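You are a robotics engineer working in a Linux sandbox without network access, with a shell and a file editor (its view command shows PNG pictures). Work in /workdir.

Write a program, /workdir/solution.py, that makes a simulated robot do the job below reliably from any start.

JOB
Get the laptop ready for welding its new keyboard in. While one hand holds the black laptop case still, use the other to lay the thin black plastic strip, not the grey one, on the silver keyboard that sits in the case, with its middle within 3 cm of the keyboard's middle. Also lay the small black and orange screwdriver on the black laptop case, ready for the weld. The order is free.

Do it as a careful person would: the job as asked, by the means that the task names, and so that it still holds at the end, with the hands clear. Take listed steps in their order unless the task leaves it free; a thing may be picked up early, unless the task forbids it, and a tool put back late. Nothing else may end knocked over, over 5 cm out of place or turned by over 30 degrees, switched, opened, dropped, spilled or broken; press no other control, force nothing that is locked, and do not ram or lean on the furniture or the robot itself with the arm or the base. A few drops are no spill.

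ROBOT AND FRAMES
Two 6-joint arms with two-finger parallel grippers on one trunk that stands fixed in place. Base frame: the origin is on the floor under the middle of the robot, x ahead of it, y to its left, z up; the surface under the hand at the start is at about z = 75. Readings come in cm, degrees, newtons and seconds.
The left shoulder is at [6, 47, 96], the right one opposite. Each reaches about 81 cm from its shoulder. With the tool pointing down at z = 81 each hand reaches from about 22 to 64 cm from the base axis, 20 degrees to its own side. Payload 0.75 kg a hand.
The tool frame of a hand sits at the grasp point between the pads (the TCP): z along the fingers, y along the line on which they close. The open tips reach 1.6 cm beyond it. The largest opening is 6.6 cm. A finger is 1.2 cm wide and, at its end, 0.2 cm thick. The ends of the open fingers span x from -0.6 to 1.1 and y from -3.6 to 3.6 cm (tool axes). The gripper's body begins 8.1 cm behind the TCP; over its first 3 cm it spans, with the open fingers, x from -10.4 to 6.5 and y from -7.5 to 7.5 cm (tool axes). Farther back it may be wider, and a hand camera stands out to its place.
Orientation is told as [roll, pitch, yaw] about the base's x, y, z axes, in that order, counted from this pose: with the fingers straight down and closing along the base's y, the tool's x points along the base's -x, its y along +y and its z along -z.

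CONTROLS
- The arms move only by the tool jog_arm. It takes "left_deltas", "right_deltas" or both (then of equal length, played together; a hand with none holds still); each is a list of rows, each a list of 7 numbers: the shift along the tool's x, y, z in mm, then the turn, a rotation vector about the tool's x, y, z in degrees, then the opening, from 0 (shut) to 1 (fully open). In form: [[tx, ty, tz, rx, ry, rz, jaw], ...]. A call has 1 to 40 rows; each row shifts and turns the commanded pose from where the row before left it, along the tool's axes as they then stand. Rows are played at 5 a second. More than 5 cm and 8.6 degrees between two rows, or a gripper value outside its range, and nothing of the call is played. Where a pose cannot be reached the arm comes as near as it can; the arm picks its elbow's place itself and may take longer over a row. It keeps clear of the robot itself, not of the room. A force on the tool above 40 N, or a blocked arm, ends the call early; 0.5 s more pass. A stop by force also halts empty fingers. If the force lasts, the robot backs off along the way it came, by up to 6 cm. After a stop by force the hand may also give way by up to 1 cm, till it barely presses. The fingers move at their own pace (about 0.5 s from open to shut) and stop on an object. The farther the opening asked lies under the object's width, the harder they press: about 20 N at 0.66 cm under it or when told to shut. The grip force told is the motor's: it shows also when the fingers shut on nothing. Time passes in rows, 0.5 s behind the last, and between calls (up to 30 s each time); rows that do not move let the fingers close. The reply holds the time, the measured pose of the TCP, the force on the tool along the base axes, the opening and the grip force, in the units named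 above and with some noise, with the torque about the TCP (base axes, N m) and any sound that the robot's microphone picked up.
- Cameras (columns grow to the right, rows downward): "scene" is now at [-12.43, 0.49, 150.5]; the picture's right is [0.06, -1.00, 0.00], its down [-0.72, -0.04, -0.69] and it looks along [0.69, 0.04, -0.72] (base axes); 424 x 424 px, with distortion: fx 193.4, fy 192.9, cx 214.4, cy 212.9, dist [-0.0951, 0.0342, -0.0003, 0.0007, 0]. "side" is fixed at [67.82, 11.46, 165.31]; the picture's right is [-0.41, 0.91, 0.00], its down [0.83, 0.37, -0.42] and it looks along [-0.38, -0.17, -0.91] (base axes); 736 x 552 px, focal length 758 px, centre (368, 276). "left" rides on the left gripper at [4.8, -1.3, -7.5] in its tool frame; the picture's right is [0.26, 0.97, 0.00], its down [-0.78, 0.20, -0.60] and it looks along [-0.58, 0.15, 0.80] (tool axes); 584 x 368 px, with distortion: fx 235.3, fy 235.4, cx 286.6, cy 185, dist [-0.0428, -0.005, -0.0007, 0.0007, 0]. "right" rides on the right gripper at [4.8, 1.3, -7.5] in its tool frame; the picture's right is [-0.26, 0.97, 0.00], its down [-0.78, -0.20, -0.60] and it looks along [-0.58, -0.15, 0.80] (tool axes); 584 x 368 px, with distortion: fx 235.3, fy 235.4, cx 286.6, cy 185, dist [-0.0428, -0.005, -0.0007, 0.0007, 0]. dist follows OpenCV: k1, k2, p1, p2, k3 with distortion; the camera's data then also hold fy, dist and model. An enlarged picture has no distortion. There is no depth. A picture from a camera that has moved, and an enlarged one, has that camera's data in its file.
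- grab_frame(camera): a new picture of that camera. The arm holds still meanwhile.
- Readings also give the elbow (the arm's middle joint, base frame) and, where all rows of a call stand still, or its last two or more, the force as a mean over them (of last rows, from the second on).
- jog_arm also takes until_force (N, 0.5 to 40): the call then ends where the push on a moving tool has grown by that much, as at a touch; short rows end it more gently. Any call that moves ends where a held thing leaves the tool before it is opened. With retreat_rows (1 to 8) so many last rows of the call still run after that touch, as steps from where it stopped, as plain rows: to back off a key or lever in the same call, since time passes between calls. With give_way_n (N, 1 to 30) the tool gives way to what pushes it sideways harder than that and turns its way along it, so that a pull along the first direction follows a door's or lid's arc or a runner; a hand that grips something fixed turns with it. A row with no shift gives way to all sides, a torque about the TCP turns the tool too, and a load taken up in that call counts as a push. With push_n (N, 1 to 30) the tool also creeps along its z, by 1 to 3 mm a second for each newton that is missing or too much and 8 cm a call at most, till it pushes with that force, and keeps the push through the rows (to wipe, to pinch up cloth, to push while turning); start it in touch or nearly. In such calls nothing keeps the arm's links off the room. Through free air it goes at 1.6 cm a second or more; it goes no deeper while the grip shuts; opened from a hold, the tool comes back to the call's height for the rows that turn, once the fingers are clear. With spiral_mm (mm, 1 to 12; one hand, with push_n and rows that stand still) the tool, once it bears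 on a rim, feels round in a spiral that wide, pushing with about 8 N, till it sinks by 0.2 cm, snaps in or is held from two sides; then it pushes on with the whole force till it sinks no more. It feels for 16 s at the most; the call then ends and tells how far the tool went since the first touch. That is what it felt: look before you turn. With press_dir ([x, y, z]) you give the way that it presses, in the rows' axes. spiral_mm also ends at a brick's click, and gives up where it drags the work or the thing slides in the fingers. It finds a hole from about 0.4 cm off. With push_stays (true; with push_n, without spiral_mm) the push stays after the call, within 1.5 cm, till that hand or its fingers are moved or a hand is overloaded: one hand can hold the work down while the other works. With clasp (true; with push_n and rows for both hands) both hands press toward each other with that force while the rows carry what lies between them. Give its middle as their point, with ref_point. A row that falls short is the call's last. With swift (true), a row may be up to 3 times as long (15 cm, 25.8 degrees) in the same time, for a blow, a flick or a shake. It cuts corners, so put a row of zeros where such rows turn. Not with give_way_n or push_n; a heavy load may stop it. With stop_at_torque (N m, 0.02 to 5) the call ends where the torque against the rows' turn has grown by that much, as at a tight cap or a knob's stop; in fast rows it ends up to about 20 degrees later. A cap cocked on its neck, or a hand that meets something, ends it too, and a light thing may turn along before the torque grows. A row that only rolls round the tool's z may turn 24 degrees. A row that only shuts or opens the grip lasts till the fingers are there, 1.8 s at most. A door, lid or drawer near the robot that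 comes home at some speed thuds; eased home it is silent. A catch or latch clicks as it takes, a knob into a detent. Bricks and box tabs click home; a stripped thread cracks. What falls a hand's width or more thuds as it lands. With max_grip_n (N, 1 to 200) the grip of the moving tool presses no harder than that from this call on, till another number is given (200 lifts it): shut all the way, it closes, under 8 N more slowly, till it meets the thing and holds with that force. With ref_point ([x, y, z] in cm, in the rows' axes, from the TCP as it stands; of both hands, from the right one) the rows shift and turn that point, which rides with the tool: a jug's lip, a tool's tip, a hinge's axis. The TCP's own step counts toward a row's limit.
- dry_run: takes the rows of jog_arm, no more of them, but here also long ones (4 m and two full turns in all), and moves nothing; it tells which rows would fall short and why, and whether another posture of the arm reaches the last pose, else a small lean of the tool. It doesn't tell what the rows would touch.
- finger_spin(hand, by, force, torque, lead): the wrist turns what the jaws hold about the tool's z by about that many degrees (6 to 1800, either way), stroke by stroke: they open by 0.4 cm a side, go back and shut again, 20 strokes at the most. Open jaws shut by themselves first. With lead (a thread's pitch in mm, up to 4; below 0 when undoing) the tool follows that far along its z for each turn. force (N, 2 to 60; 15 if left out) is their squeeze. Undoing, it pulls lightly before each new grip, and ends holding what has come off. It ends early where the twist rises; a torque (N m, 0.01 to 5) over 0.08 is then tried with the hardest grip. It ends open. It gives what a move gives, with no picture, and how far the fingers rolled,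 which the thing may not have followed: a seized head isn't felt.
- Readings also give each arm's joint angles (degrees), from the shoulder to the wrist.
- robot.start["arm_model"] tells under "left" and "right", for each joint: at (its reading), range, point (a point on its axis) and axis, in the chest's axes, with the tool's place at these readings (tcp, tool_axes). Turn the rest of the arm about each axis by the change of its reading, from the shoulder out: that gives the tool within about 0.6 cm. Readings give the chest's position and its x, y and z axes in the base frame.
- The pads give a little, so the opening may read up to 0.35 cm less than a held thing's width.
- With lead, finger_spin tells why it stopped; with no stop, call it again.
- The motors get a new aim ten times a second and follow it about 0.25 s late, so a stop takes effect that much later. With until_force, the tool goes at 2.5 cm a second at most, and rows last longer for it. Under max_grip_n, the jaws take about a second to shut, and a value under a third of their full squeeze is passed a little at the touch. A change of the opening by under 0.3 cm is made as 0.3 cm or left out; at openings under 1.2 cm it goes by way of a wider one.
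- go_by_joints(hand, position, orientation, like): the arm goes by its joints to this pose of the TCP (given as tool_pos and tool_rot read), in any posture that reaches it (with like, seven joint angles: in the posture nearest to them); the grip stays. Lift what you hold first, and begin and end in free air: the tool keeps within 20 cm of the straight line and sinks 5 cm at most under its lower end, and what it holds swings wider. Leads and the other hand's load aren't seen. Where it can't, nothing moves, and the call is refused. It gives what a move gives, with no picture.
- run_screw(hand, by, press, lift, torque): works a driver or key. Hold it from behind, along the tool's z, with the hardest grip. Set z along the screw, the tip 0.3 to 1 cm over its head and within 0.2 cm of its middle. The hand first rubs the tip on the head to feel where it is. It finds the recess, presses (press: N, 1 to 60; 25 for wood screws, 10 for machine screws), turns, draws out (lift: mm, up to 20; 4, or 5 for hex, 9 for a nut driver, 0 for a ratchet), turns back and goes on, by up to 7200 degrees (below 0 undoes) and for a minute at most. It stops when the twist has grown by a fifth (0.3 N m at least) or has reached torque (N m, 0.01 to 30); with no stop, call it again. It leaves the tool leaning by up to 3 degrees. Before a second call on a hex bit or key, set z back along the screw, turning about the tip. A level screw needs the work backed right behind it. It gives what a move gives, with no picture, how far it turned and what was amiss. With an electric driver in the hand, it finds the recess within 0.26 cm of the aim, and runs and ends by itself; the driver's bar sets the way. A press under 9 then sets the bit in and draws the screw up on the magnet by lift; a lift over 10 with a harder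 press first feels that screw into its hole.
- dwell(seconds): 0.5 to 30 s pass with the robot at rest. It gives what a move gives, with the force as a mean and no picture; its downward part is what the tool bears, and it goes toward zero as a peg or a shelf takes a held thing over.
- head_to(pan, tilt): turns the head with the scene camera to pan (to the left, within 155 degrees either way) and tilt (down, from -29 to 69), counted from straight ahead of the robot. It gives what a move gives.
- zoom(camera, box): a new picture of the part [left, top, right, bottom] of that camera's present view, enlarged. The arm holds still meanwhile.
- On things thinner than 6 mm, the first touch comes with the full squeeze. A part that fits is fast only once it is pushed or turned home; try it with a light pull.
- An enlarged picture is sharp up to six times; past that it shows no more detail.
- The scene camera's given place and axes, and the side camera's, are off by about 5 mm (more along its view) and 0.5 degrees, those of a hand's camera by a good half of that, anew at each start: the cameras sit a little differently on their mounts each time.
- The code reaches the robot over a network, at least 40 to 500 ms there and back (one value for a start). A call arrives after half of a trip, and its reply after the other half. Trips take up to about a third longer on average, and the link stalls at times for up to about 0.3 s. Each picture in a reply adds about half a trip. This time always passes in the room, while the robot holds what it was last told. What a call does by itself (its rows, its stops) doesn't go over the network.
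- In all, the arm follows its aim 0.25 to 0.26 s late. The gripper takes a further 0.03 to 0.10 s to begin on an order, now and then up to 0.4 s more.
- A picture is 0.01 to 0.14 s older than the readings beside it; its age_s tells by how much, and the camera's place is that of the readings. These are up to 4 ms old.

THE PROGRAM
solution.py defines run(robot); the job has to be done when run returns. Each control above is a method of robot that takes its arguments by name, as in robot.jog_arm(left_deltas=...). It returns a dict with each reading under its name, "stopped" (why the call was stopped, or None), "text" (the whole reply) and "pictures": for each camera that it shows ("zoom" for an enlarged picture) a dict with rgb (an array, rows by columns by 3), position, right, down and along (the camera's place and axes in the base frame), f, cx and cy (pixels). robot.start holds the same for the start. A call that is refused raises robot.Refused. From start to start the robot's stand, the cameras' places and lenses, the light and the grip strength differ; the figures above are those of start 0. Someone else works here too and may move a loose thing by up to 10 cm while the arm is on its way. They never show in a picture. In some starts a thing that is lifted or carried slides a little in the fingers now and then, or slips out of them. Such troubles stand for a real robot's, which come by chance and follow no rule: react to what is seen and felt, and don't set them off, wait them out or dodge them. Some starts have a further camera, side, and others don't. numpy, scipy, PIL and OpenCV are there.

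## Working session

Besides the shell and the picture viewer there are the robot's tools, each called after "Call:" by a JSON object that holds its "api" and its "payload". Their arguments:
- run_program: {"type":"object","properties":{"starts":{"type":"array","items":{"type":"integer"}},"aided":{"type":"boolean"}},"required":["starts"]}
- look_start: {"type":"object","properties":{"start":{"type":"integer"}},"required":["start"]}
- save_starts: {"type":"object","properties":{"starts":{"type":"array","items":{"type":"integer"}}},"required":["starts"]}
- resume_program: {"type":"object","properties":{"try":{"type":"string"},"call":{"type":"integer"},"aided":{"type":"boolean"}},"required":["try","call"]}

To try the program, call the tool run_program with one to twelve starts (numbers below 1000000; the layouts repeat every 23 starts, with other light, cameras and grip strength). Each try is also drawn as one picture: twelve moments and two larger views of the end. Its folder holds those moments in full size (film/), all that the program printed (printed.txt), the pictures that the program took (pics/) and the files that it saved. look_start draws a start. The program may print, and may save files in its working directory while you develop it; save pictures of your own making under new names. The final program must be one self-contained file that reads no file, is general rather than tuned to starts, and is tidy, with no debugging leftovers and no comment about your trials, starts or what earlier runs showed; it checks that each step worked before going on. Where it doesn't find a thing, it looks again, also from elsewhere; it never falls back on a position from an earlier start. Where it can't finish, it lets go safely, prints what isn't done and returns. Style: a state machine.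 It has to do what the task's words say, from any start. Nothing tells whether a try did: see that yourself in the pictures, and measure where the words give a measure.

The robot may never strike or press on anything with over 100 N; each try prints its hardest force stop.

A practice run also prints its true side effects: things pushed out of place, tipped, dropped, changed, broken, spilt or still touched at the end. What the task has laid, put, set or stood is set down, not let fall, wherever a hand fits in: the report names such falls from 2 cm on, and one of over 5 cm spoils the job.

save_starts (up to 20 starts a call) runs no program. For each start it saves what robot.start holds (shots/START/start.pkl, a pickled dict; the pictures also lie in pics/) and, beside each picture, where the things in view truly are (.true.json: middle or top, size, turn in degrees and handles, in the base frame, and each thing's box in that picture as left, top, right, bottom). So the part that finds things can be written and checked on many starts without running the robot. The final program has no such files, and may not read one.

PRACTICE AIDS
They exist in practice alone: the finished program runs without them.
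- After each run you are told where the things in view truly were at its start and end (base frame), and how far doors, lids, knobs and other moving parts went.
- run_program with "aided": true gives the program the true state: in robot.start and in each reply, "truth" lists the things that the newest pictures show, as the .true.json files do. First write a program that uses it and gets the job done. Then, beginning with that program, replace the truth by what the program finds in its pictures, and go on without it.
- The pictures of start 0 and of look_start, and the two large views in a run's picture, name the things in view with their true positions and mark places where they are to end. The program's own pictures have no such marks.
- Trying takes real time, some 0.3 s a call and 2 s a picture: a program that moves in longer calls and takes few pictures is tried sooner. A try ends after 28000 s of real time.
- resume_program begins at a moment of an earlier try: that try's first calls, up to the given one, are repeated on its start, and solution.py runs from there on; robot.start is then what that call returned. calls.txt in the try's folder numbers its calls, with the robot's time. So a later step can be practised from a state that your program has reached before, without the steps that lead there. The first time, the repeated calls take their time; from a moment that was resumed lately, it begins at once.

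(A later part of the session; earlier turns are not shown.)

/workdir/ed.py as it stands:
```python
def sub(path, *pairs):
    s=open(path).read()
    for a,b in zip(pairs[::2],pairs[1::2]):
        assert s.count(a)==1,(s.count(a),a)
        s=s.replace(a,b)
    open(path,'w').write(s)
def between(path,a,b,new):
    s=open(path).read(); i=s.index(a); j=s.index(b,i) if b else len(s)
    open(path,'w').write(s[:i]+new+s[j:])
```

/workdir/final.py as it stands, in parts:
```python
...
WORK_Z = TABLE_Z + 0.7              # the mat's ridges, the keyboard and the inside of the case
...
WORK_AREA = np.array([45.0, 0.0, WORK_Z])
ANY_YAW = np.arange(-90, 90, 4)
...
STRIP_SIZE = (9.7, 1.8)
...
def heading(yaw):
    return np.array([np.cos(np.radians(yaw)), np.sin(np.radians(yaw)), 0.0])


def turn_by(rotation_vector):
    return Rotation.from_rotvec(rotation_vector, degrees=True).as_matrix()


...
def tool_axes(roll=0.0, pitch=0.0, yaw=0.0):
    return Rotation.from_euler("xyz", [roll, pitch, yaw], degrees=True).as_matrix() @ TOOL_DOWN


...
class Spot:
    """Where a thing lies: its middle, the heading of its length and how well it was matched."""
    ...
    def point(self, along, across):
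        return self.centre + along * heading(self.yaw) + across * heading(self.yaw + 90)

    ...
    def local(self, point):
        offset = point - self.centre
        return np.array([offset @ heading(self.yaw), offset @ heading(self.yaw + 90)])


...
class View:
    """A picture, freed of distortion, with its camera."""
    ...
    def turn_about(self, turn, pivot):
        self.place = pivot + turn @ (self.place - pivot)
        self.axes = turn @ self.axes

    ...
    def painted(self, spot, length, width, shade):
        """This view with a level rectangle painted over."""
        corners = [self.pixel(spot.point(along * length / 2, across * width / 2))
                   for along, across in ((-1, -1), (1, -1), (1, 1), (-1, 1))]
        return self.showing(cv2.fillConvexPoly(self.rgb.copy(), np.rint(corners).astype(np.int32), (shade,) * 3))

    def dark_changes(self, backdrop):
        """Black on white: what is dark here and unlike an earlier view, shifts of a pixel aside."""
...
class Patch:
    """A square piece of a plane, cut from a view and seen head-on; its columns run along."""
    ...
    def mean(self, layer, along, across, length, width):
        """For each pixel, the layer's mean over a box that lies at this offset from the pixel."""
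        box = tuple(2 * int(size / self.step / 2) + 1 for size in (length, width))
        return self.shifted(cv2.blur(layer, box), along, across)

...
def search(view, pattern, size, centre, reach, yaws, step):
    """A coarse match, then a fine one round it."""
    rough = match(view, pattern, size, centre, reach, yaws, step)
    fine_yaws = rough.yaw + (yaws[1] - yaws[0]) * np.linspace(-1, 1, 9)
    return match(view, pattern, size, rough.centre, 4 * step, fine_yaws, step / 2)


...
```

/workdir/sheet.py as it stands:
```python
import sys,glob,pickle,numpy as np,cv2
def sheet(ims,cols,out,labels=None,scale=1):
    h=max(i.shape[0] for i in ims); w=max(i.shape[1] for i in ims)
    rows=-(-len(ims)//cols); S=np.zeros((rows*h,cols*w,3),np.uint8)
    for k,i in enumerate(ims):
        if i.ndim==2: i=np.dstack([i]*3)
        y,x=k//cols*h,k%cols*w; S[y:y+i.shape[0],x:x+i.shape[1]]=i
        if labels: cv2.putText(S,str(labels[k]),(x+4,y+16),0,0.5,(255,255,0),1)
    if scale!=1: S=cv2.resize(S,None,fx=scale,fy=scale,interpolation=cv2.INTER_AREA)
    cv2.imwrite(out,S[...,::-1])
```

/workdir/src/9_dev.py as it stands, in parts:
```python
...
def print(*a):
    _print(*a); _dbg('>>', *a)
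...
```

Call:
{"api": "run_program", "payload": {"starts": [12,14,15,16,17], "aided": true}}

```text
start 12: the program ran to its end; ended at 282 s after 132 calls; force stops 0; side effects: none; picture: runs/015_start12/film.png
truly, at the start (base frame, cm): black plastic strip middle [47.2, 11.8, 75.7], turned -106.0 degrees; laptop top case middle [32.1, 9.0, 75.6], turned -90.0 degrees; new laptop keyboard middle [35.2, 9.3, 75.6], turned -90.0 degrees; small screwdriver middle [56.1, -4.5, 76.7], turned 84.0 degrees; keyboard flat lead end middle [37.0, -3.6, 78.3], turned to -0.0 degrees (shut -25.0, open 150.0); keyboard flat lead middle [31.7, -5.4, 77.8], turned to -0.1 degrees (shut -25.0, open 150.0); pliers middle [29.9, -17.2, 75.8], turned -178.0 degrees; steel pry tool middle [45.4, 5.6, 75.4], turned -92.0 degrees; tweezers arm middle [52.0, 0.4, 76.1], turned to -0.0 degrees (shut 0.0, open 3.0); silicone repair mat middle [40.7, 8.3, 75.4], turned -90.0 degrees; steel tweezers middle [52.0, -0.1, 75.6], turned -94.0 degrees; green soldering iron middle [31.1, 35.0, 76.3], turned -72.0 degrees; steel bracket middle [43.5, 34.2, 75.1], turned -90.0 degrees; old laptop keyboard middle [46.0, -28.1, 75.3], turned 2.0 degrees; first parts box lid middle [53.0, 26.1, 75.9], turned to -0.0 degrees (shut 0.0, open 186.0); small wooden brush middle [51.0, -28.0, 75.9], turned -165.0 degrees
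truly, at the end (base frame, cm): black plastic strip middle [34.9, 10.3, 75.9], turned -89.0 degrees; laptop top case middle [32.2, 9.3, 75.6], turned -90.0 degrees; new laptop keyboard middle [35.3, 9.6, 75.6], turned -90.0 degrees; small screwdriver middle [24.6, 14.1, 76.4], turned 91.0 degrees; green soldering iron middle [31.1, 35.0, 76.3], turned -72.0 degrees; tip thermometer middle [41.0, -43.0, 76.6], turned -90.0 degrees; steel bracket middle [43.5, 34.2, 75.1], turned -90.0 degrees; pliers middle [29.9, -17.2, 75.8], turned -178.0 degrees; old laptop keyboard middle [46.0, -28.1, 75.3], turned 2.0 degrees; big flat screwdriver middle [26.7, -56.4, 76.2], turned -90.0 degrees; small wooden brush middle [51.0, -28.0, 75.9], turned -165.0 degrees; first parts box lid middle [53.1, 26.2, 75.9], turned to -0.0 degrees (shut 0.0, open 186.0); keyboard flat lead middle [32.0, -5.1, 77.5], turned to -5.8 degrees (shut -25.0, open 150.0); second parts box lid middle [53.1, 21.7, 75.9], turned to -0.0 degrees (shut 0.0, open 186.0); sponge middle [55.0, -41.0, 76.6]; silicone repair mat middle [40.8, 8.4, 75.4], turned -90.0 degrees
truly, parts that move: keyboard flat lead end turns from -25 (shut) to 150 (open) degrees: -0 at the start, -1.5 to -0 on the way, -1.5 at the end; keyboard flat lead turns from -25 (shut) to 150 (open) degrees: -0.1 at the start, -5.8 to -0.1 on the way, -5.8 at the end; tweezers arm turns from 0 (shut) to 3 (open) degrees: -0 at the start, -0 to -0 on the way, -0 at the end; first parts box lid turns from 0 (shut) to 186 (open) degrees: -0 at the start, -0 to -0 on the way, -0 at the end; thermometer switch turns from -12 (shut) to 12 (open) degrees: -12 at the start, -12 to -12 on the way, -12 at the end; second parts box lid turns from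 0 (shut) to 186 (open) degrees: -0 at the start, -0 to -0 on the way, -0 at the end; third parts box lid turns from 0 (shut) to 186 (open) degrees: 185.8 at the start, 185.8 to 185.8 on the way, 185.8 at the end
The left hand goes for the black strip.
CARRY: DEV drop at 0.72
The left hand goes for the black strip.
ALIGN: the black strip is not where it was seen
The left hand goes for the black strip.
ALIGN: the black strip is not where it was seen
The left hand goes for the black strip.
The right hand goes for the screwdriver.
CARRY: DEV drop at 0.72
The left hand goes for the screwdriver.
Done: the strip lies on the keyboard and the screwdriver on the case.

start 14: the program ran to its end; ended at 264 s after 137 calls; force stops 0; side effects: none; picture: runs/015_start14/film.png
truly, at the start (base frame, cm): black plastic strip middle [47.2, 6.9, 75.7], turned -106.0 degrees; laptop top case middle [32.1, 4.0, 75.6], turned -90.0 degrees; new laptop keyboard middle [35.2, 4.3, 75.6], turned -90.0 degrees; small screwdriver middle [56.1, -9.5, 76.7], turned 84.0 degrees; keyboard flat lead end middle [37.0, -8.5, 78.3], turned to -0.0 degrees (shut -25.0, open 150.0); keyboard flat lead middle [31.7, -10.3, 77.8], turned to -0.1 degrees (shut -25.0, open 150.0); pliers middle [29.9, -22.2, 75.8], turned -178.0 degrees; green soldering iron middle [31.1, 30.0, 76.3], turned -72.0 degrees; steel pry tool middle [45.4, 0.6, 75.4], turned -92.0 degrees; silicone repair mat middle [40.7, 3.3, 75.4], turned -90.0 degrees; tweezers arm middle [52.0, -4.6, 76.1], turned to -0.0 degrees (shut 0.0, open 3.0); steel tweezers middle [52.0, -5.1, 75.6], turned -94.0 degrees; steel bracket middle [43.5, 29.2, 75.1], turned -90.0 degrees; second parts box lid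 middle [53.0, 16.6, 75.9], turned to -0.0 degrees (shut 0.0, open 186.0); first parts box lid middle [53.0, 21.1, 75.9], turned to -0.0 degrees (shut 0.0, open 186.0); old laptop keyboard middle [46.0, -33.1, 75.3], turned 2.0 degrees
truly, at the end (base frame, cm): black plastic strip middle [34.8, 4.1, 75.9], turned -90.0 degrees; laptop top case middle [32.1, 4.1, 75.6], turned -90.0 degrees; new laptop keyboard middle [35.2, 4.4, 75.6], turned -90.0 degrees; small screwdriver middle [25.4, 7.8, 76.5], turned 86.0 degrees; green soldering iron middle [31.1, 30.0, 76.3], turned -72.0 degrees; pliers middle [29.9, -22.2, 75.8], turned -178.0 degrees; steel bracket middle [43.5, 29.2, 75.1], turned -90.0 degrees; old laptop keyboard middle [46.0, -33.1, 75.3], turned 2.0 degrees; tip thermometer middle [41.0, -48.0, 76.6], turned -90.0 degrees; small wooden brush middle [51.0, -33.0, 75.9], turned -165.0 degrees; keyboard flat lead middle [32.0, -10.3, 77.5], turned to -5.6 degrees (shut -25.0, open 150.0); big flat screwdriver middle [26.7, -61.4, 76.2], turned -90.0 degrees; keyboard flat lead end middle [37.2, -8.5, 77.5], turned to -1.4 degrees (shut -25.0, open 150.0); first parts box lid middle [53.1, 21.2, 75.9], turned to -0.0 degrees (shut 0.0, open 186.0); sponge middle [55.0, -46.0, 76.6]; second parts box lid middle [53.1, 16.6, 75.9], turned to -0.0 degrees (shut 0.0, open 186.0)
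truly, parts that move: keyboard flat lead end turns from -25 (shut) to 150 (open) degrees: -0 at the start, -1.4 to -0 on the way, -1.4 at the end; keyboard flat lead turns from -25 (shut) to 150 (open) degrees: -0.1 at the start, -5.6 to -0.1 on the way, -5.6 at the end; tweezers arm turns from 0 (shut) to 3 (open) degrees: -0 at the start, -0 to -0 on the way, -0 at the end; second parts box lid turns from 0 (shut) to 186 (open) degrees: -0 at the start, -0 to -0 on the way, -0 at the end; first parts box lid turns from 0 (shut) to 186 (open) degrees: -0 at the start, -0 to -0 on the way, -0 at the end; thermometer switch turns from -12 (shut) to 12 (open) degrees: -12 at the start, -12 to -12 on the way, -12 at the end; third parts box lid turns from 0 (shut) to 186 (open) degrees: 185.8 at the start, 185.8 to 185.8 on the way, 185.8 at the end
The left hand goes for the black strip.
CARRY: DEV drop at 0.97
The left hand goes for the black strip.
The right hand goes for the screwdriver.
CARRY: DEV drop at 0.97
The left hand goes for the screwdriver.
TAKE: jog_arm was stopped: stopped in row 2 (left hand): the held thing left the tool; the commanded pose is now the measured one
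The left hand goes for the screwdriver.
CARRY: jog_arm was stopped: stopped in row 8 (left hand): the held thing left the tool; the commanded pose is now the measured one
The left hand goes for the screwdriver.
Done: the strip lies on the keyboard and the screwdriver on the case.

start 15: the program ran to its end; ended at 255 s after 125 calls; force stops 0; side effects: none; picture: runs/015_start15/film.png
truly, at the start (base frame, cm): black plastic strip middle [47.2, 6.9, 75.7], turned -106.0 degrees; laptop top case middle [32.1, 4.0, 75.6], turned -90.0 degrees; new laptop keyboard middle [35.2, 4.3, 75.6], turned -90.0 degrees; small screwdriver middle [56.1, -9.5, 76.7], turned 84.0 degrees; keyboard flat lead middle [31.7, -10.3, 77.8], turned to -0.1 degrees (shut -25.0, open 150.0); keyboard flat lead end middle [37.0, -8.5, 78.3], turned to -0.0 degrees (shut -25.0, open 150.0); pliers middle [29.9, -22.2, 75.8], turned -178.0 degrees; green soldering iron middle [31.1, 30.0, 76.3], turned -72.0 degrees; steel pry tool middle [45.4, 0.6, 75.4], turned -92.0 degrees; silicone repair mat middle [40.7, 3.3, 75.4], turned -90.0 degrees; tweezers arm middle [52.0, -4.6, 76.1], turned to -0.0 degrees (shut 0.0, open 3.0); steel tweezers middle [52.0, -5.1, 75.6], turned -94.0 degrees; steel bracket middle [43.5, 29.2, 75.1], turned -90.0 degrees; second parts box lid middle [53.0, 16.6, 75.9], turned to -0.0 degrees (shut 0.0, open 186.0); old laptop keyboard middle [46.0, -33.1, 75.3], turned 2.0 degrees; first parts box lid middle [53.0, 21.1, 75.9], turned to -0.0 degrees (shut 0.0, open 186.0)
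truly, at the end (base frame, cm): black plastic strip middle [34.7, 4.6, 75.9], turned -90.0 degrees; laptop top case middle [32.2, 4.3, 75.6], turned -90.0 degrees; new laptop keyboard middle [35.3, 4.6, 75.6], turned -90.0 degrees; small screwdriver middle [25.0, 9.6, 76.4], turned 92.0 degrees; green soldering iron middle [31.1, 30.0, 76.3], turned -72.0 degrees; pliers middle [29.9, -22.2, 75.8], turned -178.0 degrees; steel bracket middle [43.5, 29.2, 75.1], turned -90.0 degrees; old laptop keyboard middle [46.0, -33.1, 75.3], turned 2.0 degrees; tip thermometer middle [41.0, -48.0, 76.6], turned -90.0 degrees; keyboard flat lead middle [32.0, -10.1, 77.5], turned to -5.8 degrees (shut -25.0, open 150.0); small wooden brush middle [51.0, -33.0, 75.9], turned -165.0 degrees; keyboard flat lead end middle [37.2, -8.3, 77.5], turned to -1.5 degrees (shut -25.0, open 150.0); big flat screwdriver middle [26.7, -61.4, 76.2], turned -90.0 degrees; first parts box lid middle [53.1, 21.2, 75.9], turned to -0.0 degrees (shut 0.0, open 186.0); sponge middle [55.0, -46.0, 76.6]; second parts box lid middle [53.1, 16.7, 75.9], turned to -0.0 degrees (shut 0.0, open 186.0)
truly, parts that move: keyboard flat lead turns from -25 (shut) to 150 (open) degrees: -0.1 at the start, -5.8 to -0.1 on the way, -5.8 at the end; keyboard flat lead end turns from -25 (shut) to 150 (open) degrees: -0 at the start, -1.5 to -0 on the way, -1.5 at the end; tweezers arm turns from 0 (shut) to 3 (open) degrees: -0 at the start, -0 to 1.3 on the way, -0 at the end; second parts box lid turns from 0 (shut) to 186 (open) degrees: -0 at the start, -0 to -0 on the way, -0 at the end; first parts box lid turns from 0 (shut) to 186 (open) degrees: -0 at the start, -0 to -0 on the way, -0 at the end; thermometer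 switch turns from -12 (shut) to 12 (open) degrees: -12 at the start, -12 to -12 on the way, -12 at the end; third parts box lid turns from 0 (shut) to 186 (open) degrees: 185.8 at the start, 185.8 to 185.8 on the way, 185.8 at the end
The left hand goes for the black strip.
CARRY: DEV drop at 0.23
The left hand goes for the black strip.
The fingers missed the black strip and try another point.
ALIGN: the black strip is not where it was seen
The left hand goes for the black strip.
The right hand goes for the screwdriver.
CARRY: DEV drop at 0.23
The right hand goes for the screwdriver.
Done: the strip lies on the keyboard and the screwdriver on the case.

start 16: the program ran to its end; ended at 388 s after 169 calls; force stops 0; side effects: none; picture: runs/015_start16/film.png
truly, at the start (base frame, cm): black plastic strip middle [47.2, 6.8, 75.7], turned -106.0 degrees; laptop top case middle [32.1, 4.0, 75.6], turned -90.0 degrees; new laptop keyboard middle [35.2, 4.3, 75.6], turned -90.0 degrees; small screwdriver middle [56.1, -9.5, 76.7], turned 84.0 degrees; keyboard flat lead middle [31.7, -10.4, 77.8], turned to -0.1 degrees (shut -25.0, open 150.0); keyboard flat lead end middle [37.0, -8.6, 78.3], turned to -0.0 degrees (shut -25.0, open 150.0); pliers middle [29.9, -22.2, 75.8], turned -178.0 degrees; green soldering iron middle [31.1, 30.0, 76.3], turned -72.0 degrees; steel bracket middle [43.5, 29.2, 75.1], turned -90.0 degrees; first parts box lid middle [53.0, 21.1, 75.9], turned to -0.0 degrees (shut 0.0, open 186.0); second parts box lid middle [53.0, 16.6, 75.9], turned to -0.0 degrees (shut 0.0, open 186.0); silicone repair mat middle [40.7, 3.3, 75.4], turned -90.0 degrees; steel pry tool middle [45.4, 0.6, 75.4], turned -92.0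 degrees; tweezers arm middle [52.0, -4.6, 76.1], turned to -0.0 degrees (shut 0.0, open 3.0); old laptop keyboard middle [46.0, -33.1, 75.3], turned 2.0 degrees; steel tweezers middle [52.0, -5.1, 75.6], turned -94.0 degrees
truly, at the end (base frame, cm): black plastic strip middle [42.0, 7.2, 76.0], turned -106.0 degrees; laptop top case middle [32.2, 4.3, 75.6], turned -90.0 degrees; new laptop keyboard middle [35.3, 4.6, 75.6], turned -90.0 degrees; small screwdriver middle [25.4, 8.8, 76.5], turned 92.0 degrees; green soldering iron middle [31.1, 30.0, 76.3], turned -72.0 degrees; pliers middle [29.9, -22.2, 75.8], turned -178.0 degrees; steel bracket middle [43.5, 29.2, 75.1], turned -90.0 degrees; old laptop keyboard middle [46.0, -33.1, 75.3], turned 2.0 degrees; tip thermometer middle [41.0, -48.0, 76.6], turned -90.0 degrees; keyboard flat lead middle [32.0, -10.1, 77.5], turned to -6.9 degrees (shut -25.0, open 150.0); small wooden brush middle [51.0, -33.0, 75.9], turned -165.0 degrees; keyboard flat lead end middle [37.3, -8.3, 77.3], turned to -1.8 degrees (shut -25.0, open 150.0); big flat screwdriver middle [26.7, -61.4, 76.2], turned -90.0 degrees; first parts box lid middle [53.2, 21.3, 75.9], turned to -0.0 degrees (shut 0.0, open 186.0); sponge middle [55.0, -46.0, 76.6]; second parts box lid middle [53.1, 16.8, 75.9], turned to -0.0 degrees (shut 0.0, open 186.0)
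truly, parts that move: keyboard flat lead turns from -25 (shut) to 150 (open) degrees: -0.1 at the start, -6.9 to -0.1 on the way, -6.9 at the end; keyboard flat lead end turns from -25 (shut) to 150 (open) degrees: -0 at the start, -1.8 to -0 on the way, -1.8 at the end; first parts box lid turns from 0 (shut) to 186 (open) degrees: -0 at the start, -0 to -0 on the way, -0 at the end; second parts box lid turns from 0 (shut) to 186 (open) degrees: -0 at the start, -0 to -0 on the way, -0 at the end; tweezers arm turns from 0 (shut) to 3 (open) degrees: -0 at the start, -0 to -0 on the way, -0 at the end; thermometer switch turns from -12 (shut) to 12 (open) degrees: -12 at the start, -12 to -12 on the way, -12 at the end; third parts box lid turns from 0 (shut) to 186 (open) degrees: 185.8 at the start, 185.8 to 185.8 on the way, 185.8 at the end
The left hand goes for the black strip.
CARRY: DEV drop at 0.61
The left hand goes for the black strip.
ALIGN: the black strip is not where it was seen
The left hand goes for the black strip.
ALIGN: the black strip is not where it was seen
The left hand goes for the black strip.
ALIGN: the black strip is not where it was seen
The left hand goes for the black strip.
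ALIGN: the black strip is not where it was seen
The left hand goes for the black strip.
ALIGN: the black strip is not where it was seen
The left hand goes for the black strip.
ALIGN: the black strip is not where it was seen
The right hand goes for the screwdriver.
CARRY: DEV drop at 0.61
The right hand goes for the screwdriver.
Not done: the black strip is not seen in its place.

start 17: the program ran to its end; ended at 204 s after 105 calls; force stops 0; side effects: none; picture: runs/015_start17/film.png
truly, at the start (base frame, cm): black plastic strip middle [47.2, 6.8, 75.7], turned -106.0 degrees; laptop top case middle [32.1, 4.0, 75.6], turned -90.0 degrees; new laptop keyboard middle [35.2, 4.3, 75.6], turned -90.0 degrees; small screwdriver middle [56.1, -9.5, 76.7], turned 84.0 degrees; keyboard flat lead end middle [37.0, -8.6, 78.3], turned to -0.0 degrees (shut -25.0, open 150.0); keyboard flat lead middle [31.7, -10.4, 77.8], turned to -0.1 degrees (shut -25.0, open 150.0); pliers middle [29.9, -22.2, 75.8], turned -178.0 degrees; silicone repair mat middle [40.7, 3.3, 75.4], turned -90.0 degrees; tweezers arm middle [52.0, -4.6, 76.1], turned to -0.0 degrees (shut 0.0, open 3.0); steel tweezers middle [52.0, -5.1, 75.6], turned -94.0 degrees; steel pry tool middle [45.4, 0.6, 75.4], turned -92.0 degrees; green soldering iron middle [31.1, 30.0, 76.3], turned -72.0 degrees; old laptop keyboard middle [46.0, -33.1, 75.3], turned 2.0 degrees; small wooden brush middle [51.0, -33.0, 75.9], turned -165.0 degrees; second parts box lid middle [53.0, 16.6, 75.9], turned to -0.0 degrees (shut 0.0, open 186.0); grey plastic strip middle [53.2, 5.8, 75.6], turned -97.0 degrees
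truly, at the end (base frame, cm): black plastic strip middle [34.8, 4.6, 75.9], turned -91.0 degrees; laptop top case middle [32.5, 4.1, 75.6], turned -91.0 degrees; new laptop keyboard middle [35.6, 4.4, 75.6], turned -91.0 degrees; small screwdriver middle [25.7, 9.9, 76.4], turned 87.0 degrees; green soldering iron middle [31.1, 30.0, 76.3], turned -72.0 degrees; pliers middle [29.9, -22.2, 75.8], turned -178.0 degrees; thermometer switch middle [36.2, -50.3, 78.1], turned to -12.0 degrees (shut -12.0, open 12.0); steel bracket middle [43.5, 29.2, 75.1], turned -90.0 degrees; old laptop keyboard middle [46.0, -33.1, 75.3], turned 2.0 degrees; tip thermometer middle [41.0, -48.0, 76.6], turned -90.0 degrees; keyboard flat lead middle [32.1, -10.3, 77.5], turned to -4.8 degrees (shut -25.0, open 150.0); small wooden brush middle [51.0, -33.0, 75.9], turned -165.0 degrees; keyboard flat lead end middle [37.4, -8.6, 77.6], turned to -1.2 degrees (shut -25.0, open 150.0); big flat screwdriver middle [26.7, -61.4, 76.2], turned -90.0 degrees; first parts box lid middle [53.1, 21.2, 75.9], turned to -0.0 degrees (shut 0.0, open 186.0); sponge middle [55.0, -46.0, 76.6]
truly, parts that move: keyboard flat lead end turns from -25 (shut) to 150 (open) degrees: -0 at the start, -1.2 to -0 on the way, -1.2 at the end; keyboard flat lead turns from -25 (shut) to 150 (open) degrees: -0.1 at the start, -4.8 to -0.1 on the way, -4.8 at the end; tweezers arm turns from 0 (shut) to 3 (open) degrees: -0 at the start, -0 to -0 on the way, -0 at the end; second parts box lid turns from 0 (shut) to 186 (open) degrees: -0 at the start, -0 to -0 on the way, -0 at the end; first parts box lid turns from 0 (shut) to 186 (open) degrees: -0 at the start, -0 to -0 on the way, -0 at the end; thermometer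 switch turns from -12 (shut) to 12 (open) degrees: -12 at the start, -12 to -12 on the way, -12 at the end; third parts box lid turns from 0 (shut) to 186 (open) degrees: 185.8 at the start, 185.8 to 185.8 on the way, 185.8 at the end
The left hand goes for the black strip.
CARRY: DEV drop at 0.21
The left hand goes for the black strip.
The right hand goes for the screwdriver.
TAKE: the right hand does not rise
The right hand goes for the screwdriver.
Done: the strip lies on the keyboard and the screwdriver on the case.
```

```bash
cd /workdir && python summ.py 015 | cut -c1-300
```

```text
== 015_start12
h.41 b.80(47.5,12.1,69) P(0,0,20) 
L:strip c.37 c.63 c.30 P(0,0,20) o.63 o.60 W1.68@77.18 [CARRY: DEV drop at 0.72] h.41 d.75(40.9,11.8,72) P(0,0,20) 
L:strip c.32 c.65 c.35 P(0,0,20) o.31 o.28 [ALIGN: the black strip is not where it was seen] h.42 d.74(41.0,12.0,72) P(2.4,0,20) 
L:strip c.31 c.64 c.36 P(2.4,0,20) o.28 [ALIGN: the black strip is not where it was seen] h.41 d.76(41.0,11.8,71) P(-2.4,0,20) 
L:strip c.31 c.64 c.35 P(-2.4,0,20) o.32 o.30 W1.68@77.38 h.42 d.90(35.2,10.3,90) P(0,3,20) 
R:screw c.30 P(0,3,20) h.19 h.14 W2.36@78.06 [CARRY: DEV drop at 0.72] h.60 d.90(35.2,10.3,90) P(0,0,5) 
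L:screw c.40 P(0,0,5) h.39 h.37 W2.32@78.06 h.54 d.90(35.2,10.3,90) [Done: the strip lies on the keyboard and the screwdriver on the cas]
== 015_start14
h.34 b.66(47.2,7.2,73) P(0,0,20) 
L:strip c.37 c.68 c.23 P(0,0,20) o.62 o.59 W1.71@77.45 [CARRY: DEV drop at 0.97] h.34 d.80(38.5,7.7,72) P(0,0,20) 
L:strip c.38 c.68 c.32 P(0,0,20) o.53 o.47 N o.47 W1.68@77.72 h.34 d.67(34.9,4.4,90) P(0,0,20) 
R:screw c.40 P(0,0,15) h.25 h.14 W2.37@78.36 [CARRY: DEV drop at 0.97] h.43 d.67(34.9,4.4,89) P(0,0,5) 
L:screw c.35 P(0,0,5) h.28 h.25 W2.22@77.99 [TAKE: jog_arm was stopped: stopped in row 2 (left hand): the held t] h.44 d.67(34.9,4.4,89) P(0.8,0,5) 
L:screw c.33 P(0.8,0,5) h.24 h.14 W2.01@78.43 [CARRY: jog_arm was stopped: stopped in row 8 (left hand): the held ] h.49 d.52(34.9,4.4,89) P(0,0,5) 
L:screw c.33 P(0,0,5) h.31 h.30 W2.31@78.06 h.52 d.67(34.9,4.3,89) [Done: the strip lies on the keyboard and the screwdriver on the cas]
== 015_start15
h.42 b.72(47.4,7.0,73) P(0,0,20) 
L:strip c.37 c.68 c.23 P(0,0,20) o.47 o.41 W1.68@76.92 [CARRY: DEV drop at 0.23] h.42 d.70(45.0,6.5,71) P(0,0,20) 
L:strip c.41 c.69 c.22 P(0,0,20) o.48 o.41 W0.0@77.21 [The fingers missed the black strip and try another point.] P(2.4,0,20) o.25 [ALIGN: the black strip is not where it was seen] h.44 d.83(47.3,6.3,90) P(0,0,20) 
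L:strip c.42 c.68 c.22 P(0,0,20) o.45 o.37 W1.68@76.8 h.44 d.75(35.0,4.5,91) P(0,0,15) 
R:screw c.41 P(0,0,15) h.27 h.19 W2.32@77.99 [CARRY: DEV drop at 0.23] h.42 d.75(35.0,4.5,91) P(0,0,5) 
R:screw c.42 P(0,0,5) h.28 h.25 W2.32@77.75 h.56 d.76(35.0,4.5,90) [Done: the strip lies on the keyboard and the screwdriver on the cas]
== 015_start16
h.31 b.79(46.8,7.6,74) P(0,0,20) 
L:strip c.33 c.66 c.43 P(0,0,20) o.62 o.58 W1.69@77.06 [CARRY: DEV drop at 0.61] h.31 d.65(41.4,7.5,79) P(0,0,20) 
L:strip c.40 c.68 c.38 P(0,0,20) o.20 [ALIGN: the black strip is not where it was seen] h.32 d.62(41.3,7.4,80) P(2.4,0,20) 
L:strip c.39 c.67 c.38 P(2.4,0,20) o.26 [ALIGN: the black strip is not where it was seen] h.32 d.66(41.4,7.7,81) P(-2.4,0,20) 
L:strip c.39 c.68 c.37 P(-2.4,0,20) o.20 [ALIGN: the black strip is not where it was seen] h.30 d.66(41.5,7.8,81) P(1.2,0,20) 
L:strip c.39 c.68 c.39 P(1.2,0,20) o.26 [ALIGN: the black strip is not where it was seen] h.31 d.62(41.4,7.6,81) P(-1.2,0,20) 
L:strip c.40 c.69 c.39 P(-1.2,0,20) o.20 [ALIGN: the black strip is not where it was seen] h.30 d.62(41.6,7.7,84) P(0,0,20) 
L:strip c.38 c.67 c.40 P(0,0,20) o.19 [ALIGN: the black strip is not where it was seen] h.31 d.63(41.5,7.7,85) P(0,0,20) 
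R:screw c.39 P(0,0,15) h.21 h.19 N h.17 W2.34@78.05 [CARRY: DEV drop at 0.61] h.38 d.63(41.5,7.8,86) P(0,0,5) 
R:screw c.38 P(0,0,5) h.18 h.12 W2.26@78.25 h.50 d.64(41.4,7.8,81) [Not done: the black strip is not seen in its place.]
== 015_start17
h.30 b.72(47.1,7.2,73) P(0,0,20) 
L:strip c.28 c.68 c.24 P(0,0,20) o.63 o.58 N o.57 N o.58 N o.58 W1.69@77.56 [CARRY: DEV drop at 0.21] h.30 d.73(44.7,7.6,69) P(0,0,20) 
L:strip c.18 c.69 c.31 P(0,0,20) o.67 o.53 W1.68@77.7 h.29 d.72(34.9,4.6,89) P(0,0,25) 
R:screw c.21 P(0,0,20) h.17 h.14 [TAKE: the right hand does not rise] h.30 d.72(34.9,4.6,89) P(0.8,0,15) 
R:screw c.21 P(0.8,0,15) h.19 h.11 W2.34@77.68 h.50 d.73(34.9,4.6,89) [Done: the strip lies on the keyboard and the screwdriver on the cas]
```

```bash
cd /workdir && cat > near.py <<'E'
import sys,pickle,glob,re; sys.path.insert(0,'/workdir')
from final import *
import final
def near_views(run):
    """replays the corrections; yields (n, view, logged spot, truth) for each close look at the strip"""
    st,L=pickle.load(open(f'runs/{run}/log.pkl','rb')); txt=open(f'runs/{run}/out.txt').read().split('\n')
    out=[]
    for i,l in enumerate(txt):
        if 'strip_outline' in l:
            n=int(txt[i-2].split()[0][1:]); f=lambda s:np.array(s.split(),float)
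            E,sh=map(f,re.findall(r'\[(.*?)\]',txt[i-1])); r=L[n-1]['r']; side=L[n-1]['kw']['camera']
            v=View(r['pictures'][side]); A=tool_axes(*r[side+'_tool_rot']); v.place+=A@sh; v.turn_about(turn_by(E),np.array(r[side+'_tool_pos']))
            m=re.search(r'\[(.*?)\] yaw=(\S+) s=(\S+)',l); t=[x for x in r.get('truth') or [] if x['name']=='black plastic strip']
            out.append(dict(run=run,n=n,view=v,spot=Spot(f(m[1]),float(m[2]),float(m[3])),truth=t[0] if t else None,tcp=np.array(r[side+'_tool_pos']),axes=turn_by(E)@A))
    return out
def top(v,s,half=7,step=0.04,gamma=0.6):
    p=Patch(v,s.centre,heading(s.yaw),heading(s.yaw+90),half,step)
    im=(np.exp(np.dstack([p.red,p.green,p.blue]))-12).clip(0,255)
    return (255*(im/255)**gamma).astype(np.uint8)[int(3.5/step):-int(3.5/step)]
if __name__=='__main__':
    D=sum((near_views(r[5:]) for r in sorted(glob.glob('runs/01[345]*'))),[]); pickle.dump(D,open('/tmp/near.pkl','wb'))
    from sheet import sheet
    low=[d for d in D if d['spot'].score<0.33]; print(len(D),len(low))
    low=[d for d in low if d['run']!='014_start12' or d['n']<90][:15]
    sheet([top(d['view'],Spot(np.r_[d['truth']['centre'][:2],WORK_Z],d['truth']['yaw']%180)) for d in low],3,'v/a.png',[f"{d['run'][2:]} {d['n']} {d['spot'].score}" for d in low],1.0)
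    for d in low: print(d['run'],d['n'],d['spot'].centre[:2],d['spot'].yaw,d['truth']['centre'],d['truth']['yaw']%180,d['truth']['tilt'])
E
python near.py
```

```text
Traceback (most recent call last):
  File "/workdir/near.py", line 21, in <module>
    D=sum((near_views(r[5:]) for r in sorted(glob.glob('runs/01[345]*'))),[]); pickle.dump(D,open('/tmp/near.pkl','wb'))
  File "/workdir/near.py", line 21, in <genexpr>
    D=sum((near_views(r[5:]) for r in sorted(glob.glob('runs/01[345]*'))),[]); pickle.dump(D,open('/tmp/near.pkl','wb'))
           ~~~~~~~~~~^^^^^^^
  File "/workdir/near.py", line 12, in near_views
    v=View(r['pictures'][side]); A=tool_axes(*r[side+'_tool_rot']); v.place+=A@sh; v.turn_about(turn_by(E),np.array(r[side+'_tool_pos']))
                                              ~^^^^^^^^^^^^^^^^^^
KeyError: 'left_tool_rot'
```

View /workdir/v/a.png

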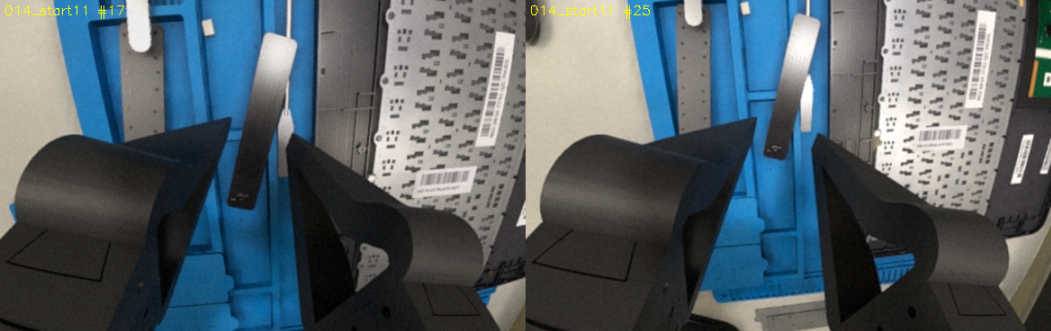

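```bash
cd /workdir && python - <<'E'
from ed import *
sub('near.py',"v=View(r['pictures'][side]); A","v=View(r['pictures'][side]); r=[c['r'] for c in L[:n] if c['name']=='jog_arm'][-1]; A",
"t=[x for x in r.get('truth') or [] if x['name']=='black plastic strip']","t=[x for c in L[:n+3] for x in c['r'].get('truth') or [] if x['name']=='black plastic strip'][::-1] and [x for c in L[:n] for x in c['r'].get('truth') or [] if x['name']=='black plastic strip'][::-1]")
E
python near.py && echo ok
```

```text
75 19
013_start7 15 [48.11  9.57] 71.8 [47.6, 7.8, 75.7] 72.0 0
014_start12 65 [42.04  9.73] 83.2 [42.2, 10.5, 75.6] 83.0 0
014_start12 81 [42.07  9.74] 82.2 [42.2, 10.5, 75.6] 83.0 0
015_start12 40 [40.33 10.99] 73.5 [40.4, 11.7, 76.0] 74.0 0
015_start12 42 [40.37 11.44] 73.5 [40.4, 11.8, 76.0] 74.0 0
015_start12 58 [40.31 11.08] 73.5 [40.4, 11.8, 76.0] 74.0 0
015_start12 74 [40.46 11.46] 73.2 [40.5, 11.8, 76.0] 74.0 0
015_start12 76 [40.48 11.65] 73.2 [40.5, 11.8, 76.0] 74.0 0
015_start15 49 [46.98  6.04] 86.8 [47.2, 6.5, 75.7] 91.0 0
015_start16 40 [41.83  7.25] 73.8 [41.9, 7.0, 76.0] 74.0 5
015_start16 56 [41.73  7.23] 74.0 [41.9, 7.1, 76.0] 74.0 5
015_start16 72 [41.32  7.5 ] 84.8 [41.9, 7.1, 76.0] 74.0 5
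015_start16 88 [41.58  6.54] 74.2 [41.9, 7.1, 76.0] 74.0 5
015_start16 104 [41.82  7.29] 73.5 [41.9, 7.1, 76.0] 74.0 5
015_start16 120 [43.21  6.51] 90.8 [42.0, 7.2, 76.0] 74.0 5
ok
```

View /workdir/v/a.png

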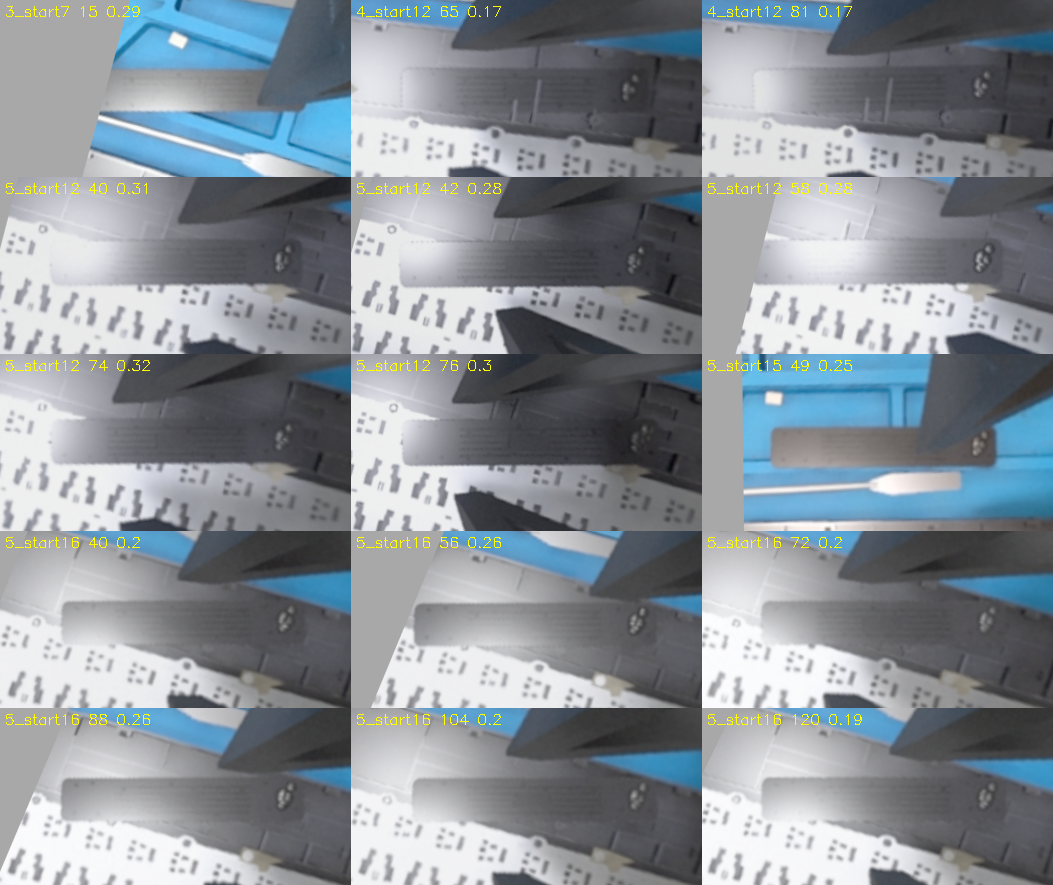

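```bash
cd /workdir && nproc && cat > t_near.py <<'E'
import sys,pickle; sys.path.insert(0,'/workdir')
from final import *
from multiprocessing import Pool
cv2.setNumThreads(1)
D=pickle.load(open('/tmp/near.pkl','rb'))
def make(scale,run,fl,mix,inner=0.0,endw=0.15):
    def edges(patch,along,across,length,width):
        steps=[np.abs(patch.mean(l,along,across,length,width)-patch.mean(l,-along,-across,length,width)) for l in (patch.red,patch.blue)]
        return np.tanh(np.maximum(*steps)/scale)
    def pat(patch):
        length,width=STRIP_SIZE
        se,ee=edges(patch,0,0.1,run,0.05),edges(patch,0.12,0,0.05,min(run,0.8))
        sides=[patch.mean(se,0,s*width/2,length-run,0.1) for s in(-1,1)]
        ends=[patch.mean(ee,s*length/2,0,0.4,width-0.8) for s in(-1,1)]
        flaws=np.maximum(np.maximum(patch.edges(0,0.1),patch.edges(0.15,0)),np.tanh(np.maximum(patch.blue-patch.red-0.3,0)/0.3))
        S=mix*np.minimum(*sides)+(1-mix)*sum(sides)/2
        return (1-2*endw)*S+endw*sum(ends)-fl*patch.mean(flaws,0,0,length-1,width-0.6)-inner*patch.mean(se,0,0,length-run,width-0.7)
    return pat
V={'old':strip_outline_pattern}
for a in eval(sys.argv[1]): V[str(a)]=make(*a)
def job(a):
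    k,i=a; d=D[i]; pat=V[k]; rng=np.random.default_rng(i); t=Spot(np.r_[d['truth']['centre'][:2],WORK_Z],d['truth']['yaw']%180)
    s=search(d['view'],pat,13,t.point(*rng.uniform(-1,1,2)),2.5,t.yaw+rng.uniform(-7,7)+np.arange(-12,13,3),0.06)
    e=t.local(s.centre); neg=[]
    if i%2==0:
      for o in ((0,4.5),(0,-4.5),(0,8.)):
        neg.append(search(d['view'],pat,13,t.point(*o),2.5,t.yaw+np.arange(-12,13,3)+6,0.06).score)
    return s.score,e[0],e[1],s.yaw-t.yaw,max(neg) if neg else -1
if __name__=='__main__':
  idx=[i for i,d in enumerate(D) if d['truth'] and (d['run'],d['n'])!=('013_start7',15) and (d['spot'].score<0.5 or i%3==0)]
  with Pool() as P:
    for k in V:
        R=np.array(P.map(job,[(k,i) for i in idx])); bad=(abs(R[:,1])>1.3)|(abs(R[:,2])>0.7)|(abs(R[:,3])>4)
        print(k,len(idx),'bad',[(D[idx[j]]['run'][2:],D[idx[j]]['n']) for j in np.where(bad)[0]],'pos',np.sort(R[:,0])[[0,1,3,6,10,25]].round(2),'neg',np.sort(R[:,4])[::-1][[0,1,3,6]].round(2),flush=True)
E
time python t_near.py "[(0.15,1.2,1,0.5),(0.08,1.2,1,0.5,0.3),(0.08,2.0,1,1.0,0.3),(0.12,2.0,0.7,0.7,0.5)]"
```

```text
2
old 49 bad [('4_start12', 55), ('4_start12', 97)] pos [0.17 0.17 0.18 0.2  0.25 0.41] neg [0.34 0.29 0.25 0.25]
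(0.15, 1.2, 1, 0.5) 49 bad [('5_start16', 120)] pos [0.3  0.32 0.34 0.36 0.38 0.49] neg [0.52 0.45 0.39 0.36]
(0.08, 1.2, 1, 0.5, 0.3) 49 bad [('4_start12', 81), ('5_start16', 120)] pos [0.33 0.34 0.36 0.37 0.39 0.45] neg [0.49 0.41 0.36 0.34]
(0.08, 2.0, 1, 1.0, 0.3) 49 bad [('4_start12', 81), ('5_start16', 56), ('5_start16', 120)] pos [0.27 0.33 0.35 0.36 0.39 0.46] neg [0.54 0.42 0.36 0.35]
(0.12, 2.0, 0.7, 0.7, 0.5) 49 bad [('5_start16', 56), ('5_start16', 120)] pos [0.22 0.3  0.32 0.35 0.4  0.48] neg [0.53 0.41 0.37 0.33]
real	1m47.151s
user	3m7.148s
sys	0m3.018s
```

```bash
cd /workdir && cat > /tmp/t2.py <<'E'
import sys; sys.argv=['','[]']; sys.path.insert(0,'/workdir')
from t_near import *
from near import top
from sheet import sheet
pat=make(0.1,1.2,1,0.5,0.3)
def j(i):
    d=D[i]; t=Spot(np.r_[d['truth']['centre'][:2],WORK_Z],d['truth']['yaw']%180); out=[]
    for o in ((0,4.5),(0,-4.5),(0,8.)):
        s=search(d['view'],pat,13,t.point(*o),2.5,t.yaw+np.arange(-12,13,3)+6,0.06); out.append((s.score,i,s))
    return out
if __name__=='__main__':
    with Pool() as P: R=sorted(sum(P.map(j,[i for i,d in enumerate(D) if d['truth'] and i%2==0]),[]),key=lambda x:-x[0])[:8]
    d=[x for x in D if (x['run'],x['n'])==('015_start16',120)][0]; s=search(d['view'],pat,13,np.r_[42,7.2,WORK_Z],2.5,np.arange(66,96,3),0.06)
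    sheet([top(D[i]['view'],s_) for _,i,s_ in R]+[top(d['view'],s)],3,'v/a.png',[f'{x[0]:.2f}' for x in R]+[f'{s.score:.2f} {s.yaw:.0f}'],1.0)
E
python /tmp/t2.py && echo ok
```

```text
ok
```

View /workdir/v/a.png

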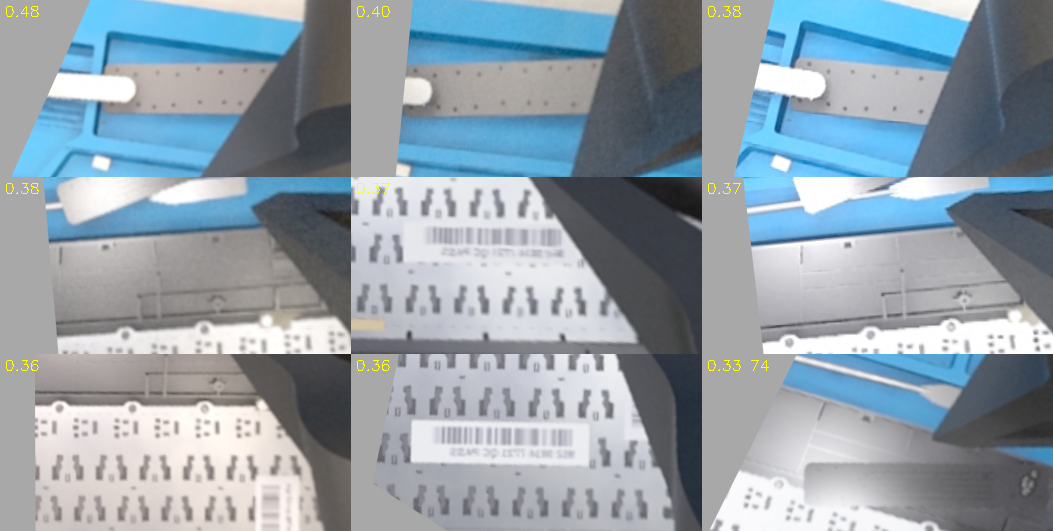

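```bash
cd /workdir && cat > far.py <<'E'
import sys,pickle,glob; sys.path.insert(0,'/workdir')
from final import *
from near import top
def far_views(run):
    st,L=pickle.load(open(f'runs/{run}/log.pkl','rb')); out=[]
    for n,c in enumerate(L,1):
        if c['name']=='zoom' and 'hold_case' not in c['stack']:
            T=lambda name:[x for cc in L[:n+1] for x in cc['r'].get('truth') or [] if x['name']==name][-1]
            out.append(dict(run=run,n=n,view=View(c['r']['pictures']['zoom']),strip=T('black plastic strip'),kb=T('new laptop keyboard')))
    v0=out[0]['view']; kb=search(v0, keyboard_pattern, 36, WORK_AREA, 25, np.arange(-180, 180, 5), 0.4)
    s0=search(v0, black_strip_pattern, 12, np.r_[out[0]['strip']['centre'][:2],WORK_Z], 4, ANY_YAW, 0.15)
    err=s0.centre[:2]-out[0]['strip']['centre'][:2]; back=v0.painted(s0,11,3,255)
    for d in out: d.update(back=back,true=Spot(np.r_[d['strip']['centre'][:2]+err,WORK_Z],d['strip']['yaw']%180),keyboard=kb)
    return out[1:]
if __name__=='__main__':
    D=sum((far_views(r[5:]) for r in sorted(glob.glob('runs/01[345]*'))),[]); pickle.dump(D,open('/tmp/far.pkl','wb')); print(len(D))
    from sheet import sheet
    S=[d for d in D if d['run']=='015_start16']; S=[S[0],S[5]]+[[d for d in D if d['run']=='014_start12'][2]]
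    sheet([top(d['view'],d['true']) for d in S]+[top(d['view'].dark_changes(d['back']),d['true'],gamma=2) for d in S],3,'v/a.png',[f"{d['run']} {d['n']}" for d in S]*2,1.0)
E
python far.py
```

```text
62
```

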